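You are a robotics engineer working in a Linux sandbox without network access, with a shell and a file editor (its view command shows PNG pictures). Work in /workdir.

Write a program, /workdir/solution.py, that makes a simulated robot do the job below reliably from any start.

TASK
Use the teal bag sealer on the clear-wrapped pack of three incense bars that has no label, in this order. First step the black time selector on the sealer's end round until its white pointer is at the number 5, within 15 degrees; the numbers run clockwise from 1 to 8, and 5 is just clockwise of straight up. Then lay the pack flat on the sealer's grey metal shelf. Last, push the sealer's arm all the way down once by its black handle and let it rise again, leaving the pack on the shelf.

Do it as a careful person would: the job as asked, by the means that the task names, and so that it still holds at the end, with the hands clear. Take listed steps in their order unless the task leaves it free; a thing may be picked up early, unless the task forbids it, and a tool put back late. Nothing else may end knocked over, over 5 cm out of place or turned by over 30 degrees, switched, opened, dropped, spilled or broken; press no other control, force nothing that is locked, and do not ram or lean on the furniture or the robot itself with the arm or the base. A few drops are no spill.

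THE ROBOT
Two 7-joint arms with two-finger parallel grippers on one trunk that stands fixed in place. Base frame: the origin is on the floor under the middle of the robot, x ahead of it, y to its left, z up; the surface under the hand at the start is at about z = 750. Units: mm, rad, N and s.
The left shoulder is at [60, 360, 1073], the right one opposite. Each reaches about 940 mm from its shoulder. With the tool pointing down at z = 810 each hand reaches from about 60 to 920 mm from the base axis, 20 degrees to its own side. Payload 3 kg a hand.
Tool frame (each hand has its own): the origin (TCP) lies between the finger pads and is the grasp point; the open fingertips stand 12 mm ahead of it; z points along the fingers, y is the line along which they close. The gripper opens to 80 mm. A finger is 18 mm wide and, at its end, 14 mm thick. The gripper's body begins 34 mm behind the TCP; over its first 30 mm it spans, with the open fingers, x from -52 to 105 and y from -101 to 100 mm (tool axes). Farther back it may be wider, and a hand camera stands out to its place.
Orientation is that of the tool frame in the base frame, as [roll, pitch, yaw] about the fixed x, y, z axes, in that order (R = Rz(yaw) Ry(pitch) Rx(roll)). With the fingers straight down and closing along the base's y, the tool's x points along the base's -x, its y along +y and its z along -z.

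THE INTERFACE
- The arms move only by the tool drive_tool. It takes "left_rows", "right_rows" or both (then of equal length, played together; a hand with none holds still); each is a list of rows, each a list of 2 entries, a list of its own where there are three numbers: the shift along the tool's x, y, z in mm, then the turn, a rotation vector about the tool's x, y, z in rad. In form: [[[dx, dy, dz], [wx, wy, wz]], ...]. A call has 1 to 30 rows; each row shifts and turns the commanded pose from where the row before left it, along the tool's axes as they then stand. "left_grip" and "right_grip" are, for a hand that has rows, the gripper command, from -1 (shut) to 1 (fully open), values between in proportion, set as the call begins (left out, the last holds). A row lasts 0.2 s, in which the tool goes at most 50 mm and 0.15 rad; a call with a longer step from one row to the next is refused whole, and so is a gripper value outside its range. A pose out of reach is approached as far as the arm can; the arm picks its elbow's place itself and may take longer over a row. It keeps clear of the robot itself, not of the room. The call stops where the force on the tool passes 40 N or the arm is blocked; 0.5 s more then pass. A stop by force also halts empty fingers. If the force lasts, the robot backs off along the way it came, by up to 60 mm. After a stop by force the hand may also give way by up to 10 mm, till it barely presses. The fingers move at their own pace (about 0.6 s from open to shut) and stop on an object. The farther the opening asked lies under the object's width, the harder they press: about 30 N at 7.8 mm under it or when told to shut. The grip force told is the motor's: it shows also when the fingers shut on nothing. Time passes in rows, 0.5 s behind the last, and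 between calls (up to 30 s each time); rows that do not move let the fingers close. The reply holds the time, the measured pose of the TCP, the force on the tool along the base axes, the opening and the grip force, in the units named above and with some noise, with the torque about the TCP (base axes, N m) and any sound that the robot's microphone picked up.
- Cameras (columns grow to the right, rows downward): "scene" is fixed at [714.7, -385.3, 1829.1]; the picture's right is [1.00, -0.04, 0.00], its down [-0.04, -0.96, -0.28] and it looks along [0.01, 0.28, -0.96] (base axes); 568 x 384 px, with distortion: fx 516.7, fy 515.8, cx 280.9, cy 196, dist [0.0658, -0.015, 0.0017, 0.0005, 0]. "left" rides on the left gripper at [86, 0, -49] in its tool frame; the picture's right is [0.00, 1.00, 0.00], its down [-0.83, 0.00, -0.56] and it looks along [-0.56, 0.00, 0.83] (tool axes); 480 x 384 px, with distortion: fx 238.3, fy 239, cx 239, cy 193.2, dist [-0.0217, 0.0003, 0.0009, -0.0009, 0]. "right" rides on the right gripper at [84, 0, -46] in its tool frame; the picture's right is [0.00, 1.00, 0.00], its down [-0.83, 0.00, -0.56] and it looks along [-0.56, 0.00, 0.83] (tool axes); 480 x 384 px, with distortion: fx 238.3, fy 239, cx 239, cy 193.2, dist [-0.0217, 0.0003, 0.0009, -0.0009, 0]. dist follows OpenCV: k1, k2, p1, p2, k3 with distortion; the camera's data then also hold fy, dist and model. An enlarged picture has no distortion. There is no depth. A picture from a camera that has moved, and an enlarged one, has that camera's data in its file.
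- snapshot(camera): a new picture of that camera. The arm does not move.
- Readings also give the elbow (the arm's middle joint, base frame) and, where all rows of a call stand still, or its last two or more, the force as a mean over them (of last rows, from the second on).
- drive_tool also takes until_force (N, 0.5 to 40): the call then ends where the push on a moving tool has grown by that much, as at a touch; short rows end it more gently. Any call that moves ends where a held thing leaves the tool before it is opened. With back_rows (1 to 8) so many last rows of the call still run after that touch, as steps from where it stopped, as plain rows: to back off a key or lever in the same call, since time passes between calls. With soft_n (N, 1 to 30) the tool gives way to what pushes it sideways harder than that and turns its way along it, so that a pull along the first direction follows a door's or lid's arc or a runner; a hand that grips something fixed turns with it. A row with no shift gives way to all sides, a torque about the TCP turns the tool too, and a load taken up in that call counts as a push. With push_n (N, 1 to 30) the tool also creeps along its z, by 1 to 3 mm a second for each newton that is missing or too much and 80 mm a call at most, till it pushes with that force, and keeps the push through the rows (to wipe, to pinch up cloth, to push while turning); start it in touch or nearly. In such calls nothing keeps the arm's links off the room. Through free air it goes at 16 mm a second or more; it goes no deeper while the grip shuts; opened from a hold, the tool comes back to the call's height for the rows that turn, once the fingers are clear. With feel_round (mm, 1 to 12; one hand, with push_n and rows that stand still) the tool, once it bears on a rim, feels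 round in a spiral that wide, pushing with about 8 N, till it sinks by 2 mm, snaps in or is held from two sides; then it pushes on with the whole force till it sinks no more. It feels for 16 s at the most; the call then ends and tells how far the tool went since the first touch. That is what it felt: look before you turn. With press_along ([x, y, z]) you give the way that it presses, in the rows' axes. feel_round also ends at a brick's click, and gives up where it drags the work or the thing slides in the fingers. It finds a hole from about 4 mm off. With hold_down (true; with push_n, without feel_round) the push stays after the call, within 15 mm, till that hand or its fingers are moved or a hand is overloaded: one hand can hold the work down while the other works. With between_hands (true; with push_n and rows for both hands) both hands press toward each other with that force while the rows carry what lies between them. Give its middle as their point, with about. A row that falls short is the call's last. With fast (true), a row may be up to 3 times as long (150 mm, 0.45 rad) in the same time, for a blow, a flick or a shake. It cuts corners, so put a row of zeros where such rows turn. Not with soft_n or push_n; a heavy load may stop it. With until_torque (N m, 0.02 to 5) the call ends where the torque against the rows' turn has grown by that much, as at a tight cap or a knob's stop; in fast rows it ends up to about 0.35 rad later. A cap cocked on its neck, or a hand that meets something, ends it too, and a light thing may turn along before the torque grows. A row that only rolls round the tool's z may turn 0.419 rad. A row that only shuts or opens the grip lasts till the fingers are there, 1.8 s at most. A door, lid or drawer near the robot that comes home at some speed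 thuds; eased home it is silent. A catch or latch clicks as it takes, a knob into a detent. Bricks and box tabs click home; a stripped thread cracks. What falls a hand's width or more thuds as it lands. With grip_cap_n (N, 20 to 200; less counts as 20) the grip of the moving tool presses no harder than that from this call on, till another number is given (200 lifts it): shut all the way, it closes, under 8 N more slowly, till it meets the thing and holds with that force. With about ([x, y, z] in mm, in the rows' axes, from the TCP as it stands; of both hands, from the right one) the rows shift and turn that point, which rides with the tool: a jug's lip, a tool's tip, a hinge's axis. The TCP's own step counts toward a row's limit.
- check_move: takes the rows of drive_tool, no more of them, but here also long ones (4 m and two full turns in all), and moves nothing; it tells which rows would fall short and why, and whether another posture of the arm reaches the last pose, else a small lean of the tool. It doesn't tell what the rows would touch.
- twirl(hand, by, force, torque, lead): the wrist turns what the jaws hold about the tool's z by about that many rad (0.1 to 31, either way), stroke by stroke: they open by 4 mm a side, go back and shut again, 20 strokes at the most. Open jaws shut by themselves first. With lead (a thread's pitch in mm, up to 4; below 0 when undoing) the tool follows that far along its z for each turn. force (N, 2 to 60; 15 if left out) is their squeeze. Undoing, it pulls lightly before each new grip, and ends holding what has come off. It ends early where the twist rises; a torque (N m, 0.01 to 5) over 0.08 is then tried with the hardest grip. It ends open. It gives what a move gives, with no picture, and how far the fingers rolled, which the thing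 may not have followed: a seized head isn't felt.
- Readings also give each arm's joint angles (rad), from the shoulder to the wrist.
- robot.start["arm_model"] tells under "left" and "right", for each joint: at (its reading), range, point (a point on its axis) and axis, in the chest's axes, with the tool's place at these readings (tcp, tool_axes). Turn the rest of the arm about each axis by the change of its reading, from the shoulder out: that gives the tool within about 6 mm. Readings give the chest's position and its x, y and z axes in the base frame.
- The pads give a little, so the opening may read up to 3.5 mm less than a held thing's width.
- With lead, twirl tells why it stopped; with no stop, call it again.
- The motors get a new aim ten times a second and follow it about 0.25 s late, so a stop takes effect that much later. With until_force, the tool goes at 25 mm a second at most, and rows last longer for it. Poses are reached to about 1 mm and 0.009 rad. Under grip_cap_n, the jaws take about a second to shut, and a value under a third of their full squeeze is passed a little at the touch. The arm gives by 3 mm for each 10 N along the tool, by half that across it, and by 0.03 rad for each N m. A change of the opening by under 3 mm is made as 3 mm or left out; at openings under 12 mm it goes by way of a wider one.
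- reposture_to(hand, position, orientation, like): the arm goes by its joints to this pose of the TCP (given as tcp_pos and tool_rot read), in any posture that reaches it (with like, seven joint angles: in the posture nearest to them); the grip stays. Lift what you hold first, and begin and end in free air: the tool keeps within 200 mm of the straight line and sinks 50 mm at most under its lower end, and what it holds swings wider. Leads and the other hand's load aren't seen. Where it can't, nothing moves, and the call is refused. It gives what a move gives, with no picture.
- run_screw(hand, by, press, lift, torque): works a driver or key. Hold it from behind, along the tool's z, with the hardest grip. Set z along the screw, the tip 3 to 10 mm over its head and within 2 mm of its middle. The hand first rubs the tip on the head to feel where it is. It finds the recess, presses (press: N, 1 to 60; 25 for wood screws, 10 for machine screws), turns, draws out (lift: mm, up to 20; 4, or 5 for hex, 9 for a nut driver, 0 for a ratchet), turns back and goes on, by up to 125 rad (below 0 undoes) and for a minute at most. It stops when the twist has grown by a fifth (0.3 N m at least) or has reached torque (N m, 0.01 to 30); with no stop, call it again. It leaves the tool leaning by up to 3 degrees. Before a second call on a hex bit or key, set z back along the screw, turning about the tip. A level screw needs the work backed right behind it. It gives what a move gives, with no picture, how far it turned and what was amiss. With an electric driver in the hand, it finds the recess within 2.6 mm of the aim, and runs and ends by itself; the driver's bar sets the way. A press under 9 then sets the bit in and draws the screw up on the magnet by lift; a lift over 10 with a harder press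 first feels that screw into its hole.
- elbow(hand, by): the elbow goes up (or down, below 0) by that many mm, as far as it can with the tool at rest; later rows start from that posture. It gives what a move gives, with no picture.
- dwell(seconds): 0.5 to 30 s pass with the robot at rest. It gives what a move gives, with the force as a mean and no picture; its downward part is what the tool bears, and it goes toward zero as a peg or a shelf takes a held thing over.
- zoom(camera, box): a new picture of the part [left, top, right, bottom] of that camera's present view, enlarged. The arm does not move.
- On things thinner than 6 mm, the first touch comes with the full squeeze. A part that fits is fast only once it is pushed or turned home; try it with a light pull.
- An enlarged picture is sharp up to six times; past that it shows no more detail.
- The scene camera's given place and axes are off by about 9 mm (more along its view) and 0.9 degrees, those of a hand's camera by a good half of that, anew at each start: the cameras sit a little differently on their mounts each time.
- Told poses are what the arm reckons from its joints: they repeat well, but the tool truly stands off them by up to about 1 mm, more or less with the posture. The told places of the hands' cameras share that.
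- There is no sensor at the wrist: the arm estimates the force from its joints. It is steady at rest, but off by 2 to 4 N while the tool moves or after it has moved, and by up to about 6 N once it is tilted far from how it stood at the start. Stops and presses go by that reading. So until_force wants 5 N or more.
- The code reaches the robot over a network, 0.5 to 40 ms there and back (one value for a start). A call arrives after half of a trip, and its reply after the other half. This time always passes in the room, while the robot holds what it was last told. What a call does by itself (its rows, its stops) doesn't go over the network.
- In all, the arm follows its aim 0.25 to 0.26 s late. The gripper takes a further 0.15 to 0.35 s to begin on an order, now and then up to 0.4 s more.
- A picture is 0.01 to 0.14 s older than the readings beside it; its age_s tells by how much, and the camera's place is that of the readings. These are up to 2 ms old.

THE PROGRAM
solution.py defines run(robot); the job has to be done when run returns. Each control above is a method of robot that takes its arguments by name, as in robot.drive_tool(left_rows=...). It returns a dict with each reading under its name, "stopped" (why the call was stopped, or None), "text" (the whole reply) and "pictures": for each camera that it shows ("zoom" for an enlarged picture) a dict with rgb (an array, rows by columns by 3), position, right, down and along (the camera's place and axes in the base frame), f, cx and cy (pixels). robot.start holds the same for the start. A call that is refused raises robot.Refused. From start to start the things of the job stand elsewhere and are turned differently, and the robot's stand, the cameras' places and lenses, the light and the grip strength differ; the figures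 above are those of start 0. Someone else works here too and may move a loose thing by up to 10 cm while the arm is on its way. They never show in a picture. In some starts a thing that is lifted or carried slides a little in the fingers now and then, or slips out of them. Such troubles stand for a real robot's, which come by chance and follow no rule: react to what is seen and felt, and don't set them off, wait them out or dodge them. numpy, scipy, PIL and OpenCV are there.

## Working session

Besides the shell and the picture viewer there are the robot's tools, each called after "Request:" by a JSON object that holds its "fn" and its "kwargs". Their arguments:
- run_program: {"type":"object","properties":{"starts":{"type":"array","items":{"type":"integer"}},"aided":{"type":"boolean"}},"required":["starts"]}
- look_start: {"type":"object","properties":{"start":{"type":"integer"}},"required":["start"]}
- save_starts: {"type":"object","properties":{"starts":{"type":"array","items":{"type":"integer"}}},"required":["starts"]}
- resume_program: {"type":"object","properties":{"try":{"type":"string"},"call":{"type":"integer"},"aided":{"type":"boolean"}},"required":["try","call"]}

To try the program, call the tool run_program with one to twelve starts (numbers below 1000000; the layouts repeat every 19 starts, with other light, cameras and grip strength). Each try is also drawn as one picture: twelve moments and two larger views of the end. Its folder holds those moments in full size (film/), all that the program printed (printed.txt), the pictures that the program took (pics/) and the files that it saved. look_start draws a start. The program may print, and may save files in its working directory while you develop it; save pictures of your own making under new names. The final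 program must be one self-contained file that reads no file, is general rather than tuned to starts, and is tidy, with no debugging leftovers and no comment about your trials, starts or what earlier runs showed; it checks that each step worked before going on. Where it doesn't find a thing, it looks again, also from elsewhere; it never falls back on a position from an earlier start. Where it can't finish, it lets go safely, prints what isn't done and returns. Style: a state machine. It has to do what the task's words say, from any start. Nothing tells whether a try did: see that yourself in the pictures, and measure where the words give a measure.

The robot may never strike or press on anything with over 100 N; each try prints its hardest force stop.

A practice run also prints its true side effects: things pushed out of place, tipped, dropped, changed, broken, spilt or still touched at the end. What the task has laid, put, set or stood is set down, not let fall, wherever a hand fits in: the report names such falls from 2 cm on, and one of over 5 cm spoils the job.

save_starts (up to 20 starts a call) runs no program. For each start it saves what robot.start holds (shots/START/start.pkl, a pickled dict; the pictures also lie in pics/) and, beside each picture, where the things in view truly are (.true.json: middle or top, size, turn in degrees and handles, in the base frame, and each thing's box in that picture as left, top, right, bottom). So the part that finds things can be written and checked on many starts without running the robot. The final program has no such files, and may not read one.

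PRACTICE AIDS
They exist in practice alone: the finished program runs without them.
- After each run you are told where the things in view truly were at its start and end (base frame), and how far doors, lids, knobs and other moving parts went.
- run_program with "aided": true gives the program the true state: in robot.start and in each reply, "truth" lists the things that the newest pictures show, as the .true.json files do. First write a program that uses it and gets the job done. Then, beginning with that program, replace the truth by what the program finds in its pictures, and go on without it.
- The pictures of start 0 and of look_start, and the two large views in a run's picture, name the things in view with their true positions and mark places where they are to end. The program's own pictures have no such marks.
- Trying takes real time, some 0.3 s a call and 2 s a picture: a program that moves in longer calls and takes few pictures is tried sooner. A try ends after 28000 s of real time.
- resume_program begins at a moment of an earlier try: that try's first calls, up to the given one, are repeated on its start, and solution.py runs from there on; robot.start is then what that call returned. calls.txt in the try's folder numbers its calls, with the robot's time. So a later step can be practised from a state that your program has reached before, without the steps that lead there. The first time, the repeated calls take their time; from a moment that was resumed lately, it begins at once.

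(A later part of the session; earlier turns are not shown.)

```bash
cd /workdir/dev; ls -la; cat build.sh; wc -l p_*.py; cat p_head.py p_geom.py p_model.py
```

```text
total 11620
drwxr-xr-x 2 agent agent    4096 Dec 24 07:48 .
drwxr-xr-x 7 agent agent    4096 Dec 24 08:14 ..
-rwxr-xr-x 1 agent agent     296 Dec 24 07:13 build.sh
-rw-r--r-- 1 agent agent   51527 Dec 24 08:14 final.py
-rw-r--r-- 1 agent agent     358 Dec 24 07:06 fix14.pkl
-rw-r--r-- 1 agent agent     358 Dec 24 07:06 fix7.pkl
-rw-r--r-- 1 agent agent     358 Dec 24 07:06 fix9.pkl
-rw-r--r-- 1 agent agent    1150 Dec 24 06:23 geo.py
-rw-r--r-- 1 agent agent 2654231 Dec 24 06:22 h0.png
-rw-r--r-- 1 agent agent 2562829 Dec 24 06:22 h1.png
-rw-r--r-- 1 agent agent    1836 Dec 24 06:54 kin.py
-rw-r--r-- 1 agent agent  410499 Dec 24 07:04 m.png
-rw-r--r-- 1 agent agent    1500 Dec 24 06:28 m1.py
-rw-r--r-- 1 agent agent     539 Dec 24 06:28 mont.py
-rw-r--r-- 1 agent agent    6626 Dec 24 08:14 p_arm.py
-rw-r--r-- 1 agent agent    3295 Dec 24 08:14 p_dev.py
-rw-r--r-- 1 agent agent    1890 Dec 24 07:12 p_geom.py
-rw-r--r-- 1 agent agent     465 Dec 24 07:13 p_head.py
-rw-r--r-- 1 agent agent   14195 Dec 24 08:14 p_job.py
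-rw-r--r-- 1 agent agent    1388 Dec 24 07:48 p_model.py
-rw-r--r-- 1 agent agent    5913 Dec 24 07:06 p_pack.py
-rw-r--r-- 1 agent agent    9298 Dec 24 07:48 p_plan.py
-rw-r--r-- 1 agent agent    2550 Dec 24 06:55 p_plate.py
-rw-r--r-- 1 agent agent    7818 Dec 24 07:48 p_sealer.py
-rw-r--r-- 1 agent agent    3934 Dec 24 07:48 p_view.py
-rw-r--r-- 1 agent agent 3062830 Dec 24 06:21 scene0.png
-rw-r--r-- 1 agent agent 2957755 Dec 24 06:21 scene1.png
-rw-r--r-- 1 agent agent    1332 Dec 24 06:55 t1.py
-rw-r--r-- 1 agent agent     765 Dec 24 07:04 t10.py
-rw-r--r-- 1 agent agent    1202 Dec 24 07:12 t11.py
-rw-r--r-- 1 agent agent     528 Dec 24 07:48 t12.py
-rw-r--r-- 1 agent agent     825 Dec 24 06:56 t2.py
-rw-r--r-- 1 agent agent    1673 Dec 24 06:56 t3.py
-rw-r--r-- 1 agent agent    1100 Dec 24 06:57 t4.py
-rw-r--r-- 1 agent agent    1838 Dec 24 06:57 t5.py
-rw-r--r-- 1 agent agent     998 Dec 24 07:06 t6.py
-rw-r--r-- 1 agent agent    1938 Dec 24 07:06 t7.py
-rw-r--r-- 1 agent agent     386 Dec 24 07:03 t8.py
-rw-r--r-- 1 agent agent     751 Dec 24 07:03 t9.py
-rw-r--r-- 1 agent agent     722 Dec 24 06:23 x1.py
-rw-r--r-- 1 agent agent    2651 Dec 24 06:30 x2.py
-rw-r--r-- 1 agent agent    2192 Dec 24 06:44 x3.py
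-rw-r--r-- 1 agent agent    3208 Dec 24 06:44 xlib.py
#!/bin/bash
cd /workdir/dev
cat p_head.py p_geom.py p_model.py p_view.py p_sealer.py p_pack.py p_arm.py p_plan.py p_job.py > final.py
if [ "$1" = dev ]; then cat final.py p_dev.py > ../solution.py; else cp final.py ../solution.py; fi
python3 -m py_compile ../solution.py && rm -rf ../__pycache__
  139 p_arm.py
   49 p_dev.py
   68 p_geom.py
   13 p_head.py
  323 p_job.py
   32 p_model.py
  116 p_pack.py
  175 p_plan.py
   59 p_plate.py
  163 p_sealer.py
   90 p_view.py
 1227 total
"""Set the bag sealer's time selector to 5, lay the unlabelled pack on its shelf, press its arm once.

Lengths are in mm. The sealer's frame has its origin where the knob's axis leaves the number plate,
x along the sealer toward its hinge, y toward the shelf and z up.
"""
from collections import Counter, namedtuple
from itertools import product

import cv2
import numpy as np
from scipy.optimize import least_squares
from scipy.spatial.transform import Rotation

# ---------------------------------------------------------------- geometry

UP = np.array([0.0, 0.0, 1.0])


class Pose(namedtuple("Pose", "p R")):
    """A frame: its origin p and its axes as the columns of R."""

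    def at(self, local):
        return np.asarray(local, float) @ self.R.T + self.p

    def local(self, points):
        return (np.asarray(points, float) - self.p) @ self.R

    def __mul__(self, other):
        return Pose(self.at(other.p), self.R @ other.R)

    def shifted(self, by):
        return Pose(self.p + np.asarray(by, float), self.R)

    def inverse(self):
        return Pose(-self.p @ self.R, self.R.T)

    @property
    def yaw(self):
        return np.degrees(np.arctan2(self.R[1, 0], self.R[0, 0]))


def turn(axis, degrees):
    c, s = np.cos(np.radians(degrees)), np.sin(np.radians(degrees))
    i, j = {"x": (1, 2), "y": (2, 0), "z": (0, 1)}[axis]
    R = np.eye(3)
    R[i, i], R[i, j], R[j, i], R[j, j] = c, -s, s, c
    return R


def upright(p, yaw=0.0):
    return Pose(np.array(p, float), turn("z", yaw))


def hand_down(p, yaw=0.0, lean=0.0):
    """Tool pose with the fingers down, leaning toward `yaw`, and the camera on the side behind."""
    return Pose(np.array(p, float), turn("z", yaw) @ turn("y", 180 - lean))


def rotvec(R):
    return Rotation.from_matrix(R).as_rotvec()


def rotmat(vector):
    return Rotation.from_rotvec(vector).as_matrix()


def wrap(degrees, period=360.0):
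    return (degrees + period / 2) % period - period / 2


def corners(xs, ys, zs):
    return np.array(list(product(xs, ys, zs)), float)


def box_distance(points, box):
    """Signed distance of points from a box, or boxes, given by the range along each axis."""
    box = np.asarray(box, float)
    out = np.maximum(box[..., 0] - points, points - box[..., 1])
    return np.linalg.norm(np.maximum(out, 0), axis=-1) + np.minimum(out.max(-1), 0)


# ---------------------------------------------------------------- the things of the job

TABLE_Z = 750.0
AXIS_HEIGHT = 33.0                  # of the knob's axis above the table
DECK = 29.0                         # top of the sealer's body and shelf, above the knob's axis
PLATE_HALF = np.array([33.1, 23.1])
PLATE_CORNERS = corners([0], [-PLATE_HALF[0], PLATE_HALF[0]], [-PLATE_HALF[1], PLATE_HALF[1]])
KNOB_WIDTH, KNOB_LENGTH = 24.0, 16.5
NUMBER_FIVE = 270 / 7 / 2           # degrees clockwise of straight up: eight numbers span 270
HINGE = np.array([297.0, 0.0, 46.0])
ARM_SWING = 30.0
HANDLE_SPOT = np.array([-252.0, 0.0, 29.0])     # middle of the handle's top, in the arm's frame
WALL_Y = -245.0                     # the wall runs along the table on the side away from the shelf
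BARE_TABLE = ((-260, 75), (275, 490))   # between the empty bags, the labelled packs and the paper

BODY = ((0, 320), (-38, 38), (-28, DECK))
HINGE_BLOCK = ((262, 320), (-22, 22), (DECK, 60))
SHELF = ((25, 245), (39, 235), (-AXIS_HEIGHT, DECK))
ARM_BAR = ((-288, 0), (-16, 16), (-10, 10))
HANDLE = ((-292, -212), (-25, 25), (9, 29))
SHELF_MIDDLE = np.mean(SHELF[:2], axis=1)

PACK_HALF = np.array([83.0, 24.5])  # with its wrap
BARS_HALF = np.array([75.5, 22.5])
PACK_HEIGHT = 12.0
ROLL_RADIUS, ROLL_HEIGHT = 47.5, 48.0


def arm_frame(raised=ARM_SWING):
    return Pose(HINGE, turn("y", raised))
```

```bash
cd /workdir/dev; cat p_job.py
```

```text
# ---------------------------------------------------------------- the job

STEPS = TIMER, PACK, PRESS, RISE = ("set the time selector to 5", "lay the pack on the shelf",
                                    "push the sealer's arm down", "let the sealer's arm rise")

# Places of the hand in the sealer's frame.
OVER_SEALER = hand_down([-70, 0, 300], 0, 5)
OVER_KNOB = hand_down([-60, 0, 150], 0, 15)
OVER_TABLE = [hand_down(p) for p in ([-130, 260, 360], [-270, 300, 330], [-20, 220, 310], [-200, 90, 330])]
KNOB_LEAN, KNOB_ROLL, STROKE = 19.0, -12.0, 30.0    # strokes keep the hand rolled away from the wall
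KNOB_OPENING, PACK_OPENING, WIDE_OPEN = 40.0, 72.0, 80.0
TOUCH, SEALING_FORCE = 8.0, 24.0                    # N
PACK_SEEN = 0.05                                # the least quality that counts as the pack


def before_knob(yaw=0.0, roll=0.0):
    return Pose(np.zeros(3), turn("z", yaw) @ turn("x", roll)) * hand_down([-55, 0, 35], 0, KNOB_LEAN)


def on_knob(roll, back=0.0):
    return Pose(np.zeros(3), turn("x", roll)) * hand_down([-KNOB_LENGTH - 1 - back, 0, 2], 0, KNOB_LEAN)


def on_handle(raised, above=0.0):
    return fingertips_at(arm_frame(raised).at(HANDLE_SPOT + above * UP), 0, 15)


class Job:
    """A state machine: each state is a method that returns the next one, or None at the end."""

    TRIES = 14

    def __init__(self, robot):
        self.robot = robot
        self.arms = [Arm(robot, side) for side in ("left", "right")]
        self.arm = self.room = self.pack = self.plan = None
        self.holding = False
        self.done = dict.fromkeys(STEPS, False)
        self.visits = Counter()

    def run(self):
        state = self.find_sealer
        while state is not None:
            self.visits[state.__name__] += 1
            if self.visits[state.__name__] > self.TRIES:
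                state = self.give_up
            try:
                state = state()
            except (Trouble, self.robot.Refused) as trouble:
                print(f"{state.__name__}: {trouble}")
                state = None if state == self.give_up else self.recover
        missing = [step for step, done in self.done.items() if not done]
        print("Not done: " + "; ".join(missing) if missing else "Done.")

    # -- moving and looking

    def at_sealer(self, poses):
        return [self.room.sealer * pose for pose in poses]

    def travel(self, place):
        """Go to a place in the sealer's frame, rising first where that keeps the arm clearer."""
        arm, room, ways = self.arm, self.room, []
        for rise in (0, 80, 160):
            up = room.foresee(arm.chain, arm.joints, [arm.aim.shifted(rise * UP)])
            across = room.way(arm.chain, up.joints, room.sealer * place, OPEN_HAND)
            ways.append(Way(min(up.margin, across.margin), up.poses + across.poses, across.joints))
            if ways[-1].margin > 0:
                break
        arm.go(max(ways, key=lambda way: way.margin).poses)

    def scene(self):
        return View(self.robot.snapshot(camera="scene")["pictures"]["scene"])

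    def sight_plate(self):
        view = self.arm.zoom(self.room.sealer.p, 110)
        pixels = find_plate(view, self.room.sealer)
        if pixels is None:
            raise Trouble("the number plate isn't where it should be")
        return view, pixels

    def moved_sealer(self, view):
        """The sealer's new pose if this view shows it elsewhere than thought, else None."""
        found = find_sealer([view], self.room.sealer.p[2], self.room.sealer)
        if found is None:
            raise Trouble("the sealer isn't in view")
        distance, angle = gap(found, self.room.sealer)
        return found if distance > 10 or angle > 3 else None

    def go_over_sealer(self):
        """Come to rest over the sealer's end, following it if it has been moved."""
        for _ in range(3):
            self.travel(OVER_SEALER)
            moved = self.moved_sealer(self.arm.look())
            if moved is None:
                return
            self.room.sealer = moved
        raise Trouble("the views of the sealer don't agree")

    def spot_pack(self, view, centre, radius):
        """The pack's pose on the table or on the shelf, or None."""
        room = self.room
        levels = [(centre, radius, room.table), (room.sealer.at([*SHELF_MIDDLE, 0]), 160, room.shelf)]
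        found = [find_pack(view, room.sealer, middle, reach, z + PACK_HEIGHT) for middle, reach, z in levels]
        found = [(quality, pack) for quality, pack in found if quality > PACK_SEEN
                 and (pack.p[2] > room.shelf) == (box_distance(room.sealer.local(pack.p)[:2], SHELF[:2]) < 0)]
        return max(found, key=lambda pair: pair[0])[1] if found else None

    # -- states

    def find_sealer(self):
        visit = self.visits["find_sealer"]
        if visit == 1:
            views = [View(self.robot.start["pictures"]["scene"])] + [arm.first_view for arm in self.arms]
        else:
            for arm in self.arms:
                arm.go([hand_down(arm.aim.p, arm.chain.facing(arm.aim.p) + (0, 45, -45)[visit % 3])])
            views = [self.scene()] + [arm.look() for arm in self.arms]
        sealer = find_sealer(views, TABLE_Z + AXIS_HEIGHT)
        if sealer is None:
            return self.find_sealer
        self.room = Room(sealer)
        self.arm = min(self.arms, key=lambda arm: np.linalg.norm(arm.chain.shoulder - sealer.p))
        return self.make_room

    def make_room(self):
        """Draw the idle hand back, as far from the work as the wall allows."""
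        idle = next(arm for arm in self.arms if arm is not self.arm)
        outward = np.sign(idle.chain.shoulder[1])
        for yaw in outward * np.arange(10, -51, -15):
            rest = hand_down(idle.chain.shoulder + turn("z", yaw) @ [390, 0, 130], yaw)
            way = self.room.way(idle.chain, idle.joints, rest, OPEN_HAND)
            if way.margin > 0:
                idle.go(way.poses)
                break
        return self.measure_sealer

    def measure_sealer(self):
        """Close in on the number plate; views of it from several sides also correct the camera's place."""
        arm, room = self.arm, self.room
        arm.camera_fix = None
        self.go_over_sealer()
        arm.go(self.at_sealer([OVER_KNOB]))
        sightings = [self.sight_plate()]
        room.sealer, _, _ = fit_plate(sightings, room.sealer, calibrate=False)
        for yaw, roll in ((25, 0), (-25, 0), (0, KNOB_ROLL - STROKE / 2)):
            arm.go(self.at_sealer([before_knob(), before_knob(yaw, roll)]), spin=0.1)
            sightings.append(self.sight_plate())
            room.sealer, fix, misfit = fit_plate(sightings, room.sealer, calibrate=len(sightings) > 2)
        if misfit > 1.2:
            raise Trouble("the views of the number plate don't agree")
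        arm.camera_fix = fix
        return self.read_timer

    def read_timer(self):
        arm, room = self.arm, self.room
        arm.go(self.at_sealer([before_knob()]), spin=0.1)
        if arm.opening < WIDE_OPEN - 5:
            arm.grip(WIDE_OPEN)
        view, pixels = self.sight_plate()
        sealer, _, misfit = fit_plate([(view, pixels)], room.sealer, calibrate=False)
        if misfit > 1.2:
            raise Trouble("the number plate doesn't fit its picture")
        if gap(sealer, room.sealer)[0] > 1.5:
            room.sealer = sealer
        pointer = read_pointer(view, sealer)
        if pointer is None:
            raise Trouble("the pointer can't be made out")
        self.to_turn = NUMBER_FIVE - pointer
        if abs(self.to_turn) > 4:
            return self.turn_timer
        self.done[TIMER] = True
        arm.go(self.at_sealer([OVER_KNOB, OVER_SEALER]))
        return self.survey

    def turn_timer(self):
        arm = self.arm
        strokes = int(np.ceil(abs(self.to_turn) / STROKE))
        rolls = KNOB_ROLL + np.linspace(-0.5, 0.5, 11) * self.to_turn / strokes
        arm.grip(KNOB_OPENING)
        arm.go(self.at_sealer([before_knob(0, rolls[0]), on_knob(rolls[0], 25)]), step=20, spin=0.1)
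        for stroke in range(strokes):
            arm.go(self.at_sealer([on_knob(rolls[0])]), step=5, until_force=TOUCH)
            if abs(arm.grip(0) - KNOB_WIDTH) > 4:
                raise Trouble("the fingers missed the knob")
            stopped = arm.move(self.at_sealer(map(on_knob, rolls[1:])), rest=1)
            arm.grip(KNOB_OPENING)
            if stopped:
                raise Trouble(f"the knob didn't turn: {stopped}")
            if stroke < strokes - 1:
                arm.go(self.at_sealer(on_knob(roll, 4) for roll in rolls[::-2]))
        arm.go(self.at_sealer([on_knob(rolls[-1], 25)]), step=10)
        return self.read_timer

    def survey(self):
        """Look over the table and the shelf, and choose what comes next."""
        arm, room = self.arm, self.room
        for place in OVER_TABLE:
            self.travel(place)
            view = arm.look()
            if place is OVER_TABLE[0] and self.moved_sealer(view):
                self.go_over_sealer()
                self.travel(place)
                view = arm.look()
            centre = room.sealer.at([0, 260, 0])
            roll = find_roll(view, centre, 400, room.table + ROLL_HEIGHT)
            room.roll = room.roll if roll is None else roll
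            self.pack = self.spot_pack(view, centre, 440)
            if self.pack is not None:
                break
        self.done[PACK] = self.pack is not None and self.pack.p[2] > room.shelf and room.shelf_margin(self.pack) > 0
        if self.pack is None:
            raise Trouble("the pack is nowhere to be seen")
        if not self.done[PACK]:
            return self.approach_pack
        return None if self.done[PRESS] else self.press

    def approach_pack(self):
        """Go over the pack and look at it again from there."""
        arm, room = self.arm, self.room
        self.plan = room.plan_transfer(arm.chain, arm.joints, self.pack)
        then = self.pick
        if self.plan is None:
            self.plan, then = room.plan_slide(arm.chain, arm.joints, self.pack), self.slide
        if self.plan is None:
            raise Trouble("the hand can't get at the pack")
        arm.go(self.plan.approach)
        expected, self.pack = self.pack, self.spot_pack(arm.look(), self.pack.p, 130)
        if self.pack is None:
            return self.survey
        self.pack = nearest_way_round(self.pack, expected)
        distance, angle = gap(self.pack, expected)
        return then if distance < 8 and angle < 4 else self.survey

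    def slide(self):
        arm, (_, contact, shift) = self.arm, self.plan
        arm.grip(0)
        arm.go([contact.shifted(15 * UP)], step=20)
        touched = arm.move([contact.shifted(-8 * UP)], step=2, until_force=TOUCH - 2)
        if not touched or arm.pose.p[2] > contact.p[2] + 6:
            raise Trouble("the fingertips missed the top of the pack")
        arm.bear_down(TOUCH, shift)
        arm.go([arm.aim.shifted(80 * UP)], step=20)
        arm.grip(WIDE_OPEN)
        return self.survey

    def pick(self):
        arm, grasp = self.arm, self.pack * self.plan.grip
        arm.grip(PACK_OPENING)
        arm.go([grasp.shifted(self.plan.lift)])
        if arm.move([grasp.shifted(12 * UP)], step=5, until_force=TOUCH) or arm.move([grasp], step=2, rest=1, until_force=TOUCH):
            if arm.pose.p[2] > grasp.p[2] + 3:
                raise Trouble("something is under the hand")
            arm.move([arm.pose.shifted(2 * UP)])
        if abs(arm.grip(0) - 2 * PACK_HALF[1]) > 8:
            raise Trouble("the fingers missed the pack")
        self.holding = True
        return self.carry

    def carry(self):
        arm, (_, grip, lift, carry, place) = self.arm, self.plan
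        arm.go([(self.pack * grip).shifted(lift)], step=15)
        arm.go(carry, step=25, spin=0.1)
        if arm.opening < PACK_HALF[1]:
            raise Trouble("the pack has slipped out")
        return self.lay_down

    def lay_down(self):
        arm, release = self.arm, self.plan.place * self.plan.grip
        arm.move([release.shifted(10 * UP)], step=4, until_force=TOUCH)
        arm.move([release.shifted(-3 * UP)], step=1.2, until_force=TOUCH - 2)
        arm.grip(PACK_OPENING)
        self.holding = False
        arm.go([release.shifted(70 * UP)], step=15)
        arm.grip(WIDE_OPEN)
        return self.survey

    def press(self):
        """Follow the handle's arc with shut fingers, and push firmly at the end of its way."""
        arm, room = self.arm, self.room
        self.go_over_sealer()
        arm.grip(0)
        ready = self.at_sealer([on_handle(ARM_SWING, 30)])
        arc = self.at_sealer(map(on_handle, np.linspace(ARM_SWING, 3, 14)))
        arm.go(ready, step=25)
        unloaded = arm.force[2]
        if not arm.move(arc, step=9):
            arm.bear_down(SEALING_FORCE, 0 * UP, rest=12)
        short = arm.pose.p[2] - (room.sealer * on_handle(0)).p[2]
        self.done[PRESS] = abs(short) < 8 and arm.force[2] - unloaded > 0.6 * SEALING_FORCE
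        arm.go(arc[::-1] + ready, step=9)
        arm.go(self.at_sealer([OVER_SEALER]))
        arm.grip(WIDE_OPEN)
        self.done[RISE] = self.done[PRESS] and arm_is_up(arm.look(), room.sealer)
        return self.survey

    def recover(self):
        self.let_go()
        return self.survey if self.done[TIMER] else self.measure_sealer

    def give_up(self):
        self.let_go()

    def let_go(self):
        """Set down what is held, open the fingers and draw the hand back."""
        arm = self.arm
        if arm is None:
            return
        arm.aim = arm.pose
        if self.holding and arm.opening > PACK_HALF[1]:
            arm.move([arm.aim.shifted((self.room.table - arm.aim.p[2]) * UP)], step=3, until_force=TOUCH)
        self.holding = False
        if arm.opening > 5:
            arm.grip(min(arm.opening + 20, WIDE_OPEN))
        arm.move([arm.aim.shifted(-60 * arm.aim.R[:, 2])], step=15, until_force=2 * TOUCH)
        arm.grip(WIDE_OPEN)


def nearest_way_round(pack, like):
    return pack if pack.R[:, 0] @ like.R[:, 0] > 0 else pack * upright([0, 0, 0], 180)


def run(robot):
    Job(robot).run()
```

```bash
cd /workdir/dev; cat p_arm.py p_plan.py
```

```text
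# ---------------------------------------------------------------- the arm

class Trouble(Exception):
    """A step didn't go as it should."""


def steps(start, poses, step, spin):
    """Straight stretches from `start` through `poses`, cut to at most `step` mm and `spin` rad."""
    path = []
    for goal in poses:
        shift, rotation = goal.p - start.p, rotvec(start.R.T @ goal.R)
        count = max(1, int(np.ceil(max(np.linalg.norm(shift) / step, np.linalg.norm(rotation) / spin))))
        shares = np.arange(1, count + 1)[:, None] / count
        path += map(Pose, start.p + shares * shift, start.R @ rotmat(shares * rotation))
        start = goal
    return path


def gap(a, b):
    """Millimetres and degrees between two poses."""
    return np.linalg.norm(a.p - b.p), np.degrees(np.linalg.norm(rotvec(a.R.T @ b.R)))


class Chain:
    """An arm's joints, to foresee the postures that a path of the tool leads to."""

    def __init__(self, model, chest):
        self.at = np.array(model["at"])
        self.low, self.high = np.transpose(model["range"])
        self.points = chest.at(model["point"])
        self.axes = np.array(model["axis"]) @ chest.R.T
        self.tool = chest * Pose(np.array(model["tcp"]), np.transpose(model["tool_axes"]))
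        self.shoulder, self.wrist = self.points[0], self.tool.local(self.points[5])

    def place(self, joints):
        """The tool's pose, and each joint's point and axis."""
        R, p, points, axes = np.eye(3), np.zeros(3), [], []
        for point, axis, rotation in zip(self.points, self.axes, rotmat(self.axes * (joints - self.at)[:, None])):
            points.append(R @ point + p)
            axes.append(R @ axis)
            R = R @ rotation
            p = points[-1] - R @ point
        return Pose(p, R) * self.tool, np.array(points), np.array(axes)

    def follow(self, joints, goal):
        """The least change of the joints that takes the tool to a pose close by."""
        for _ in range(3):
            tool, points, axes = self.place(joints)
            J = np.hstack([np.cross(axes, tool.p - points) / 1000, axes]).T
            error = np.r_[(goal.p - tool.p) / 1000, rotvec(goal.R @ tool.R.T)]
            joints = np.clip(joints + J.T @ np.linalg.solve(J @ J.T + 1e-5 * np.eye(6), error), self.low, self.high)
        return joints

    def facing(self, point):
        """The yaw from the shoulder toward a point."""
        return np.degrees(np.arctan2(point[1] - self.shoulder[1], point[0] - self.shoulder[0]))

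    def spare_reach(self, tool):
        """Roughly how much farther the wrist could go from the shoulder, with the tool at this pose."""
        x, y, z = tool.local(self.shoulder)
        return 710 - np.hypot(np.hypot(x, y) - np.hypot(*self.wrist[:2]), z - self.wrist[2])


class Arm:
    """One arm with its gripper and camera. Rows build on the commanded pose, which `aim` tracks."""

    def __init__(self, robot, side):
        self.robot, self.side, start = robot, side, robot.start
        chest = Pose(np.array(start["chest position"], float), np.transpose(start["chest axes"]))
        self.chain = Chain(start["arm_model"][side], chest)
        self.read(start)
        self.aim = self.pose
        self.camera_fix = None
        self.first_view, self.first_pose = self.view(start["pictures"][side]), self.pose

    def read(self, reply):
        told = {key: np.array(reply[f"{self.side}_{key}"], float)
                for key in ("tcp_pos", "tool_rot", "joint angles", "gripper_width", "wrist_force")}
        self.pose = Pose(told["tcp_pos"], Rotation.from_euler("xyz", told["tool_rot"]).as_matrix())
        self.joints, self.opening, self.force = told["joint angles"], float(told["gripper_width"]), told["wrist_force"]
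        return reply["stopped"]

    def move(self, poses, step=40.0, spin=0.12, rest=0, **options):
        """Take the tool through these poses. Returns why it was stopped, or None."""
        path = [self.aim] + steps(self.aim, poses, step, spin)
        path += path[-1:] * rest
        rows = [[a.local(b.p).tolist(), rotvec(a.R.T @ b.R).tolist()] for a, b in zip(path, path[1:])]
        for first in range(0, len(rows), 30):
            stopped = self.read(self.robot.drive_tool(**{f"{self.side}_rows": rows[first:first + 30]}, **options))
            if stopped:
                self.aim = self.pose
                return stopped
        self.aim = path[-1]
        return None

    def go(self, poses, **options):
        """Move through free air and come to rest on the last pose."""
        for _ in range(2):
            stopped = self.move(poses, rest=2, **options)
            if stopped:
                raise Trouble(f"the {self.side} hand was stopped: {stopped}")
            distance, angle = gap(self.pose, self.aim)
            if distance < 1.6 and angle < 1.0:
                return
            self.aim, poses = self.pose, poses[-1:]
        if distance > 5 or angle > 3:
            raise Trouble(f"the {self.side} hand fell short by {distance:.0f} mm")

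    def bear_down(self, force, shift, step=8.0, rest=0):
        """Push straight down with this force while the tool shifts, or rests."""
        self.move([self.aim.shifted(shift)], step, rest=rest, push_n=force, press_along=(-UP @ self.aim.R).tolist())
        self.aim = self.pose

    def grip(self, opening):
        """Set the fingers this far apart. Returns the opening that they reach."""
        self.move([self.aim], **{f"{self.side}_grip": opening / 40 - 1})
        return self.opening

    def view(self, picture):
        """A view from this hand's camera, without the lower corners that the fingers hide."""
        view = View(picture, self.camera_fix)
        tips = self.pose.at([[15, side * (self.opening / 2 - 6), 14] for side in (-1, 1)])
        (left, top), (right, _) = np.maximum(view.project(tips), 0).astype(int)
        view.shown[top:, :left] = view.shown[top:, right:] = 0
        return view

    def look(self):
        return self.view(self.robot.snapshot(camera=self.side)["pictures"][self.side])

    def zoom(self, point, width):
        """An enlarged view, about `width` mm across, round this point."""
        lens, point = self.first_view, self.first_pose.at(self.pose.local(point))
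        share = np.clip(width * lens.focal[0] / lens.eye.local(point)[2] / lens.size[0], 1 / 6, 1)
        half = share * lens.size / 2
        middle = np.clip(lens.project(point), half, lens.size - half)
        box = [int(edge) for edge in np.r_[middle - half, middle + half]]
        return self.view(self.robot.zoom(camera=self.side, box=box)["pictures"]["zoom"])


# ---------------------------------------------------------------- planning

def box_points(box, spacing=18.0):
    points = corners(*(np.linspace(lo, hi, int(np.ceil((hi - lo) / spacing)) + 1) for lo, hi in box))
    return points[box_distance(points, box) > -1e-6]


HAND = np.vstack([box_points(box) for box in (
    ((-21, 21), (-102, 102), (-50, -34)),       # body
    ((-32, 32), (-102, 102), (-100, -50)),
    ((-53, 106), (-26, 26), (-83, -45)),        # camera and its bracket
    ((-45, 45), (-45, 45), (-250, -100)))])     # wrist
OPEN_HAND = np.vstack([HAND, box_points(((-10, 10), (-56, 56), (-34, -6)))])
SHUT_HAND = np.vstack([HAND, box_points(((-10, 10), (-22, 22), (-34, -6)))])
PACK_TOP = box_points((*zip(-PACK_HALF, PACK_HALF), (0, 0)))
HAND_GAP, FOREARM_GAP = 11.0, 80.0              # kept to things, from the hand's skin and the forearm's axis
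ELBOW_WALL_GAP, WRIST_WALL_GAP = 130.0, 105.0
TIP_GAP = 2.5                                   # under the fingertips when they grip the pack

Way = namedtuple("Way", "margin poses joints")
Transfer = namedtuple("Transfer", "approach grip lift carry place")
Slide = namedtuple("Slide", "approach contact shift")


def fingertips_at(p, yaw, lean):
    """Tool pose that puts the lowest edge of the fingertips at p."""
    hand = hand_down(p, yaw, lean)
    return hand.shifted(-hand.R @ [8.5 * np.sign(lean), 0, 12])


def crossings(start, goal):
    """The straight way between two poses, with the hand turning the short, then the long way round."""
    short = rotvec(goal.R @ start.R.T)
    yield [goal]
    if abs(short[2]) > 0.5:
        yield [Pose(start.p + t * (goal.p - start.p),
                    turn("z", -360 * np.sign(short[2]) * t) @ rotmat(t * short) @ start.R)
               for t in np.linspace(0, 1, 7)[1:]]


def by_cost(options):
    return [option[1:] for option in sorted(options, key=lambda option: option[0])]


class Room:
    """The sealer, the wall behind it and the tape roll, and the ways that keep an arm clear of them."""

    def __init__(self, sealer):
        self.sealer, self.roll = sealer, None

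    @property
    def table(self):
        return self.sealer.p[2] - AXIS_HEIGHT

    @property
    def shelf(self):
        return self.sealer.p[2] + DECK

    def distance(self, points):
        """From the nearest of these points to the wall or a thing that stands on the table."""
        local = self.sealer.local(points)
        found = [box_distance(local[:, None], (BODY, HINGE_BLOCK, SHELF)),
                 box_distance(arm_frame().local(local)[:, None], (ARM_BAR, HANDLE)), local[:, 1] - WALL_Y]
        if self.roll is not None:
            beside = np.linalg.norm(points[:, :2] - self.roll, axis=1) - ROLL_RADIUS
            found.append(np.hypot(np.maximum(beside, 0), np.maximum(points[:, 2] - self.table - ROLL_HEIGHT, 0)))
        return min(distances.min() for distances in found)

    def clearance(self, tool, shape):
        points = tool.at(shape)
        return min(self.distance(points), points[:, 2].min() - self.table) - HAND_GAP

    def fits(self, chain, tool, shape):
        return chain.spare_reach(tool) > 0 and self.clearance(tool, shape) > 0

    def shelf_margin(self, pack):
        """How far inside the shelf's edges the whole pack is, seen from above."""
        return -box_distance(self.sealer.local(pack.at(PACK_TOP))[:, :2], SHELF[:2]).max()

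    def foresee(self, chain, joints, poses, shape=None):
        """The way through these poses, with its least margin in mm to the arm's limits and the room."""
        least = np.inf
        for pose in steps(chain.place(joints)[0], poses, 25, 0.1):
            joints = chain.follow(joints, pose)
            tool, points, _ = chain.place(joints)
            elbow, wrist = points[3], points[5]
            free_angle = min(np.min(joints - chain.low), np.min(chain.high - joints), joints[3] - 0.6) - 0.1
            to_wall = self.sealer.local([elbow, wrist])[:, 1] - WALL_Y - (ELBOW_WALL_GAP, WRIST_WALL_GAP)
            least = min(least, 150 * free_angle, 40 - 15 * np.linalg.norm(tool.p - pose.p), to_wall.min(),
                        self.distance(np.linspace(elbow, wrist, 8)) - FOREARM_GAP,
                        np.inf if shape is None else self.clearance(pose, shape))
            if least < -40:
                break
        return Way(least, poses, joints)

    def way(self, chain, joints, goal, shape, onward=()):
        """The better of the crossings to `goal`, judged together with the poses that follow it."""
        ways = []
        for poses in crossings(chain.place(joints)[0], goal):
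            ways.append(self.foresee(chain, joints, poses + list(onward), shape)._replace(poses=poses))
            if ways[-1].margin > 0:
                break
        return max(ways, key=lambda way: way.margin)

    def grips(self, chain, pack):
        """Costs and poses, in the pack's frame, of the grips that leave the hand clear and in reach."""
        for yaw, along, lean in product((0, 180), range(-45, 46, 15), (0, 8, -8, 16, -16)):
            grip = fingertips_at([along, 0, TIP_GAP - PACK_HEIGHT], yaw, lean)
            if self.fits(chain, pack * grip, OPEN_HAND):
                twist = wrap(pack.yaw + yaw - chain.facing(pack.p))
                yield abs(along) / 15 + abs(lean) / 7 + abs(twist) / 150, grip

    def places(self, pack):
        """Costs and poses of the pack lying well within the shelf."""
        for x, y, yaw in product((135, 115, 95, 75), (137, 155, 173), range(0, 360, 15)):
            place = self.sealer * upright([x, y, DECK + PACK_HEIGHT], yaw)
            margin = self.shelf_margin(place)
            if margin > 12:
                yield (np.hypot(*([x, y] - SHELF_MIDDLE)) / 40 + max(0.0, 24 - margin) / 12
                       + abs(wrap(place.yaw - pack.yaw)) / 120), place

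    def plan_transfer(self, chain, joints, pack):
        """How to take the pack from where it lies to the shelf, or None."""
        lift = UP * max(self.shelf + PACK_HEIGHT + 30 - pack.p[2], 60)
        grips, places, approaches = list(self.grips(chain, pack)), list(self.places(pack)), {}
        for number, grip, place in by_cost((grip_cost + place_cost, number, grip, place) for place_cost, place in places
                                           for number, (grip_cost, grip) in enumerate(grips)):
            grasp, release = pack * grip, place * grip
            if number not in approaches:
                hover = grasp.shifted(lift)
                approaches[number] = self.way(chain, joints, hover, OPEN_HAND, [grasp, hover])
            approach = approaches[number]
            if approach.margin > 0 and all(self.fits(chain, release.shifted(z * UP), OPEN_HAND) for z in (0, 70)):
                laden = np.vstack([OPEN_HAND, grip.local(PACK_TOP + 8 * UP)])
                carry = self.way(chain, approach.joints, release.shifted(30 * UP), laden,
                                 [release, release.shifted(70 * UP)])
                if carry.margin > 0:
                    return Transfer(approach.poses, grip, lift, carry.poses, place)
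        return None

    def easy_shifts(self, chain, pack):
        """Costs and shifts that take the pack past nothing to where it is easy to grip."""
        support = SHELF[:2] if pack.p[2] > self.shelf else BARE_TABLE

        def overhang(pack):
            return max(0.0, box_distance(self.sealer.local(pack.at(PACK_TOP))[:, :2], support).max())

        def easy(grasp):
            return min(chain.spare_reach(grasp), self.clearance(grasp, OPEN_HAND)) > 6

        for length, heading in product((20, 35, 50, 70, 95, 125, 160), range(0, 360, 20)):
            shift = turn("z", heading)[:, 0] * length
            passing = [self.distance(pack.shifted(t * shift).at(PACK_TOP)) for t in np.linspace(0, 1, 6)]
            if min(passing) > min(passing[0], 10) - 1 and overhang(pack.shifted(shift)) < overhang(pack) + 1:
                grips = [abs(along) for along, yaw in product((0, -15, 15, -30, 30), (0, 180))
                         if easy(pack.shifted(shift) * fingertips_at([along, 0, -4], yaw, 0))]
                if grips:
                    yield length / 25 + grips[0] / 20, shift

    def plan_slide(self, chain, joints, pack):
        """How to draw the pack under a fingertip to where it can be gripped, or None."""
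        shifts = sorted(self.easy_shifts(chain, pack), key=lambda option: option[0])[:6]
        contacts = [(abs(along) / 20 + abs(lean) / 12 + abs(yaw) / 90,
                     fingertips_at(pack.at([along, 0, 0]), chain.facing(pack.p) + yaw, lean))
                    for along, yaw, lean in product((0, -25, 25, -50, 50), range(-90, 181, 30), (0, 12, 22, -12, -24, -36))]
        for contact, shift in by_cost((contact_cost + shift_cost, contact, shift) for contact_cost, contact in contacts
                                      for shift_cost, shift in shifts):
            end = contact.shifted(shift)
            if self.fits(chain, contact, SHUT_HAND) and self.fits(chain, end, SHUT_HAND):
                approach = self.way(chain, joints, contact.shifted(80 * UP), SHUT_HAND, [contact, end, end.shifted(80 * UP)])
                if approach.margin > 0:
                    return Slide(approach.poses, contact, shift)
        return None
```

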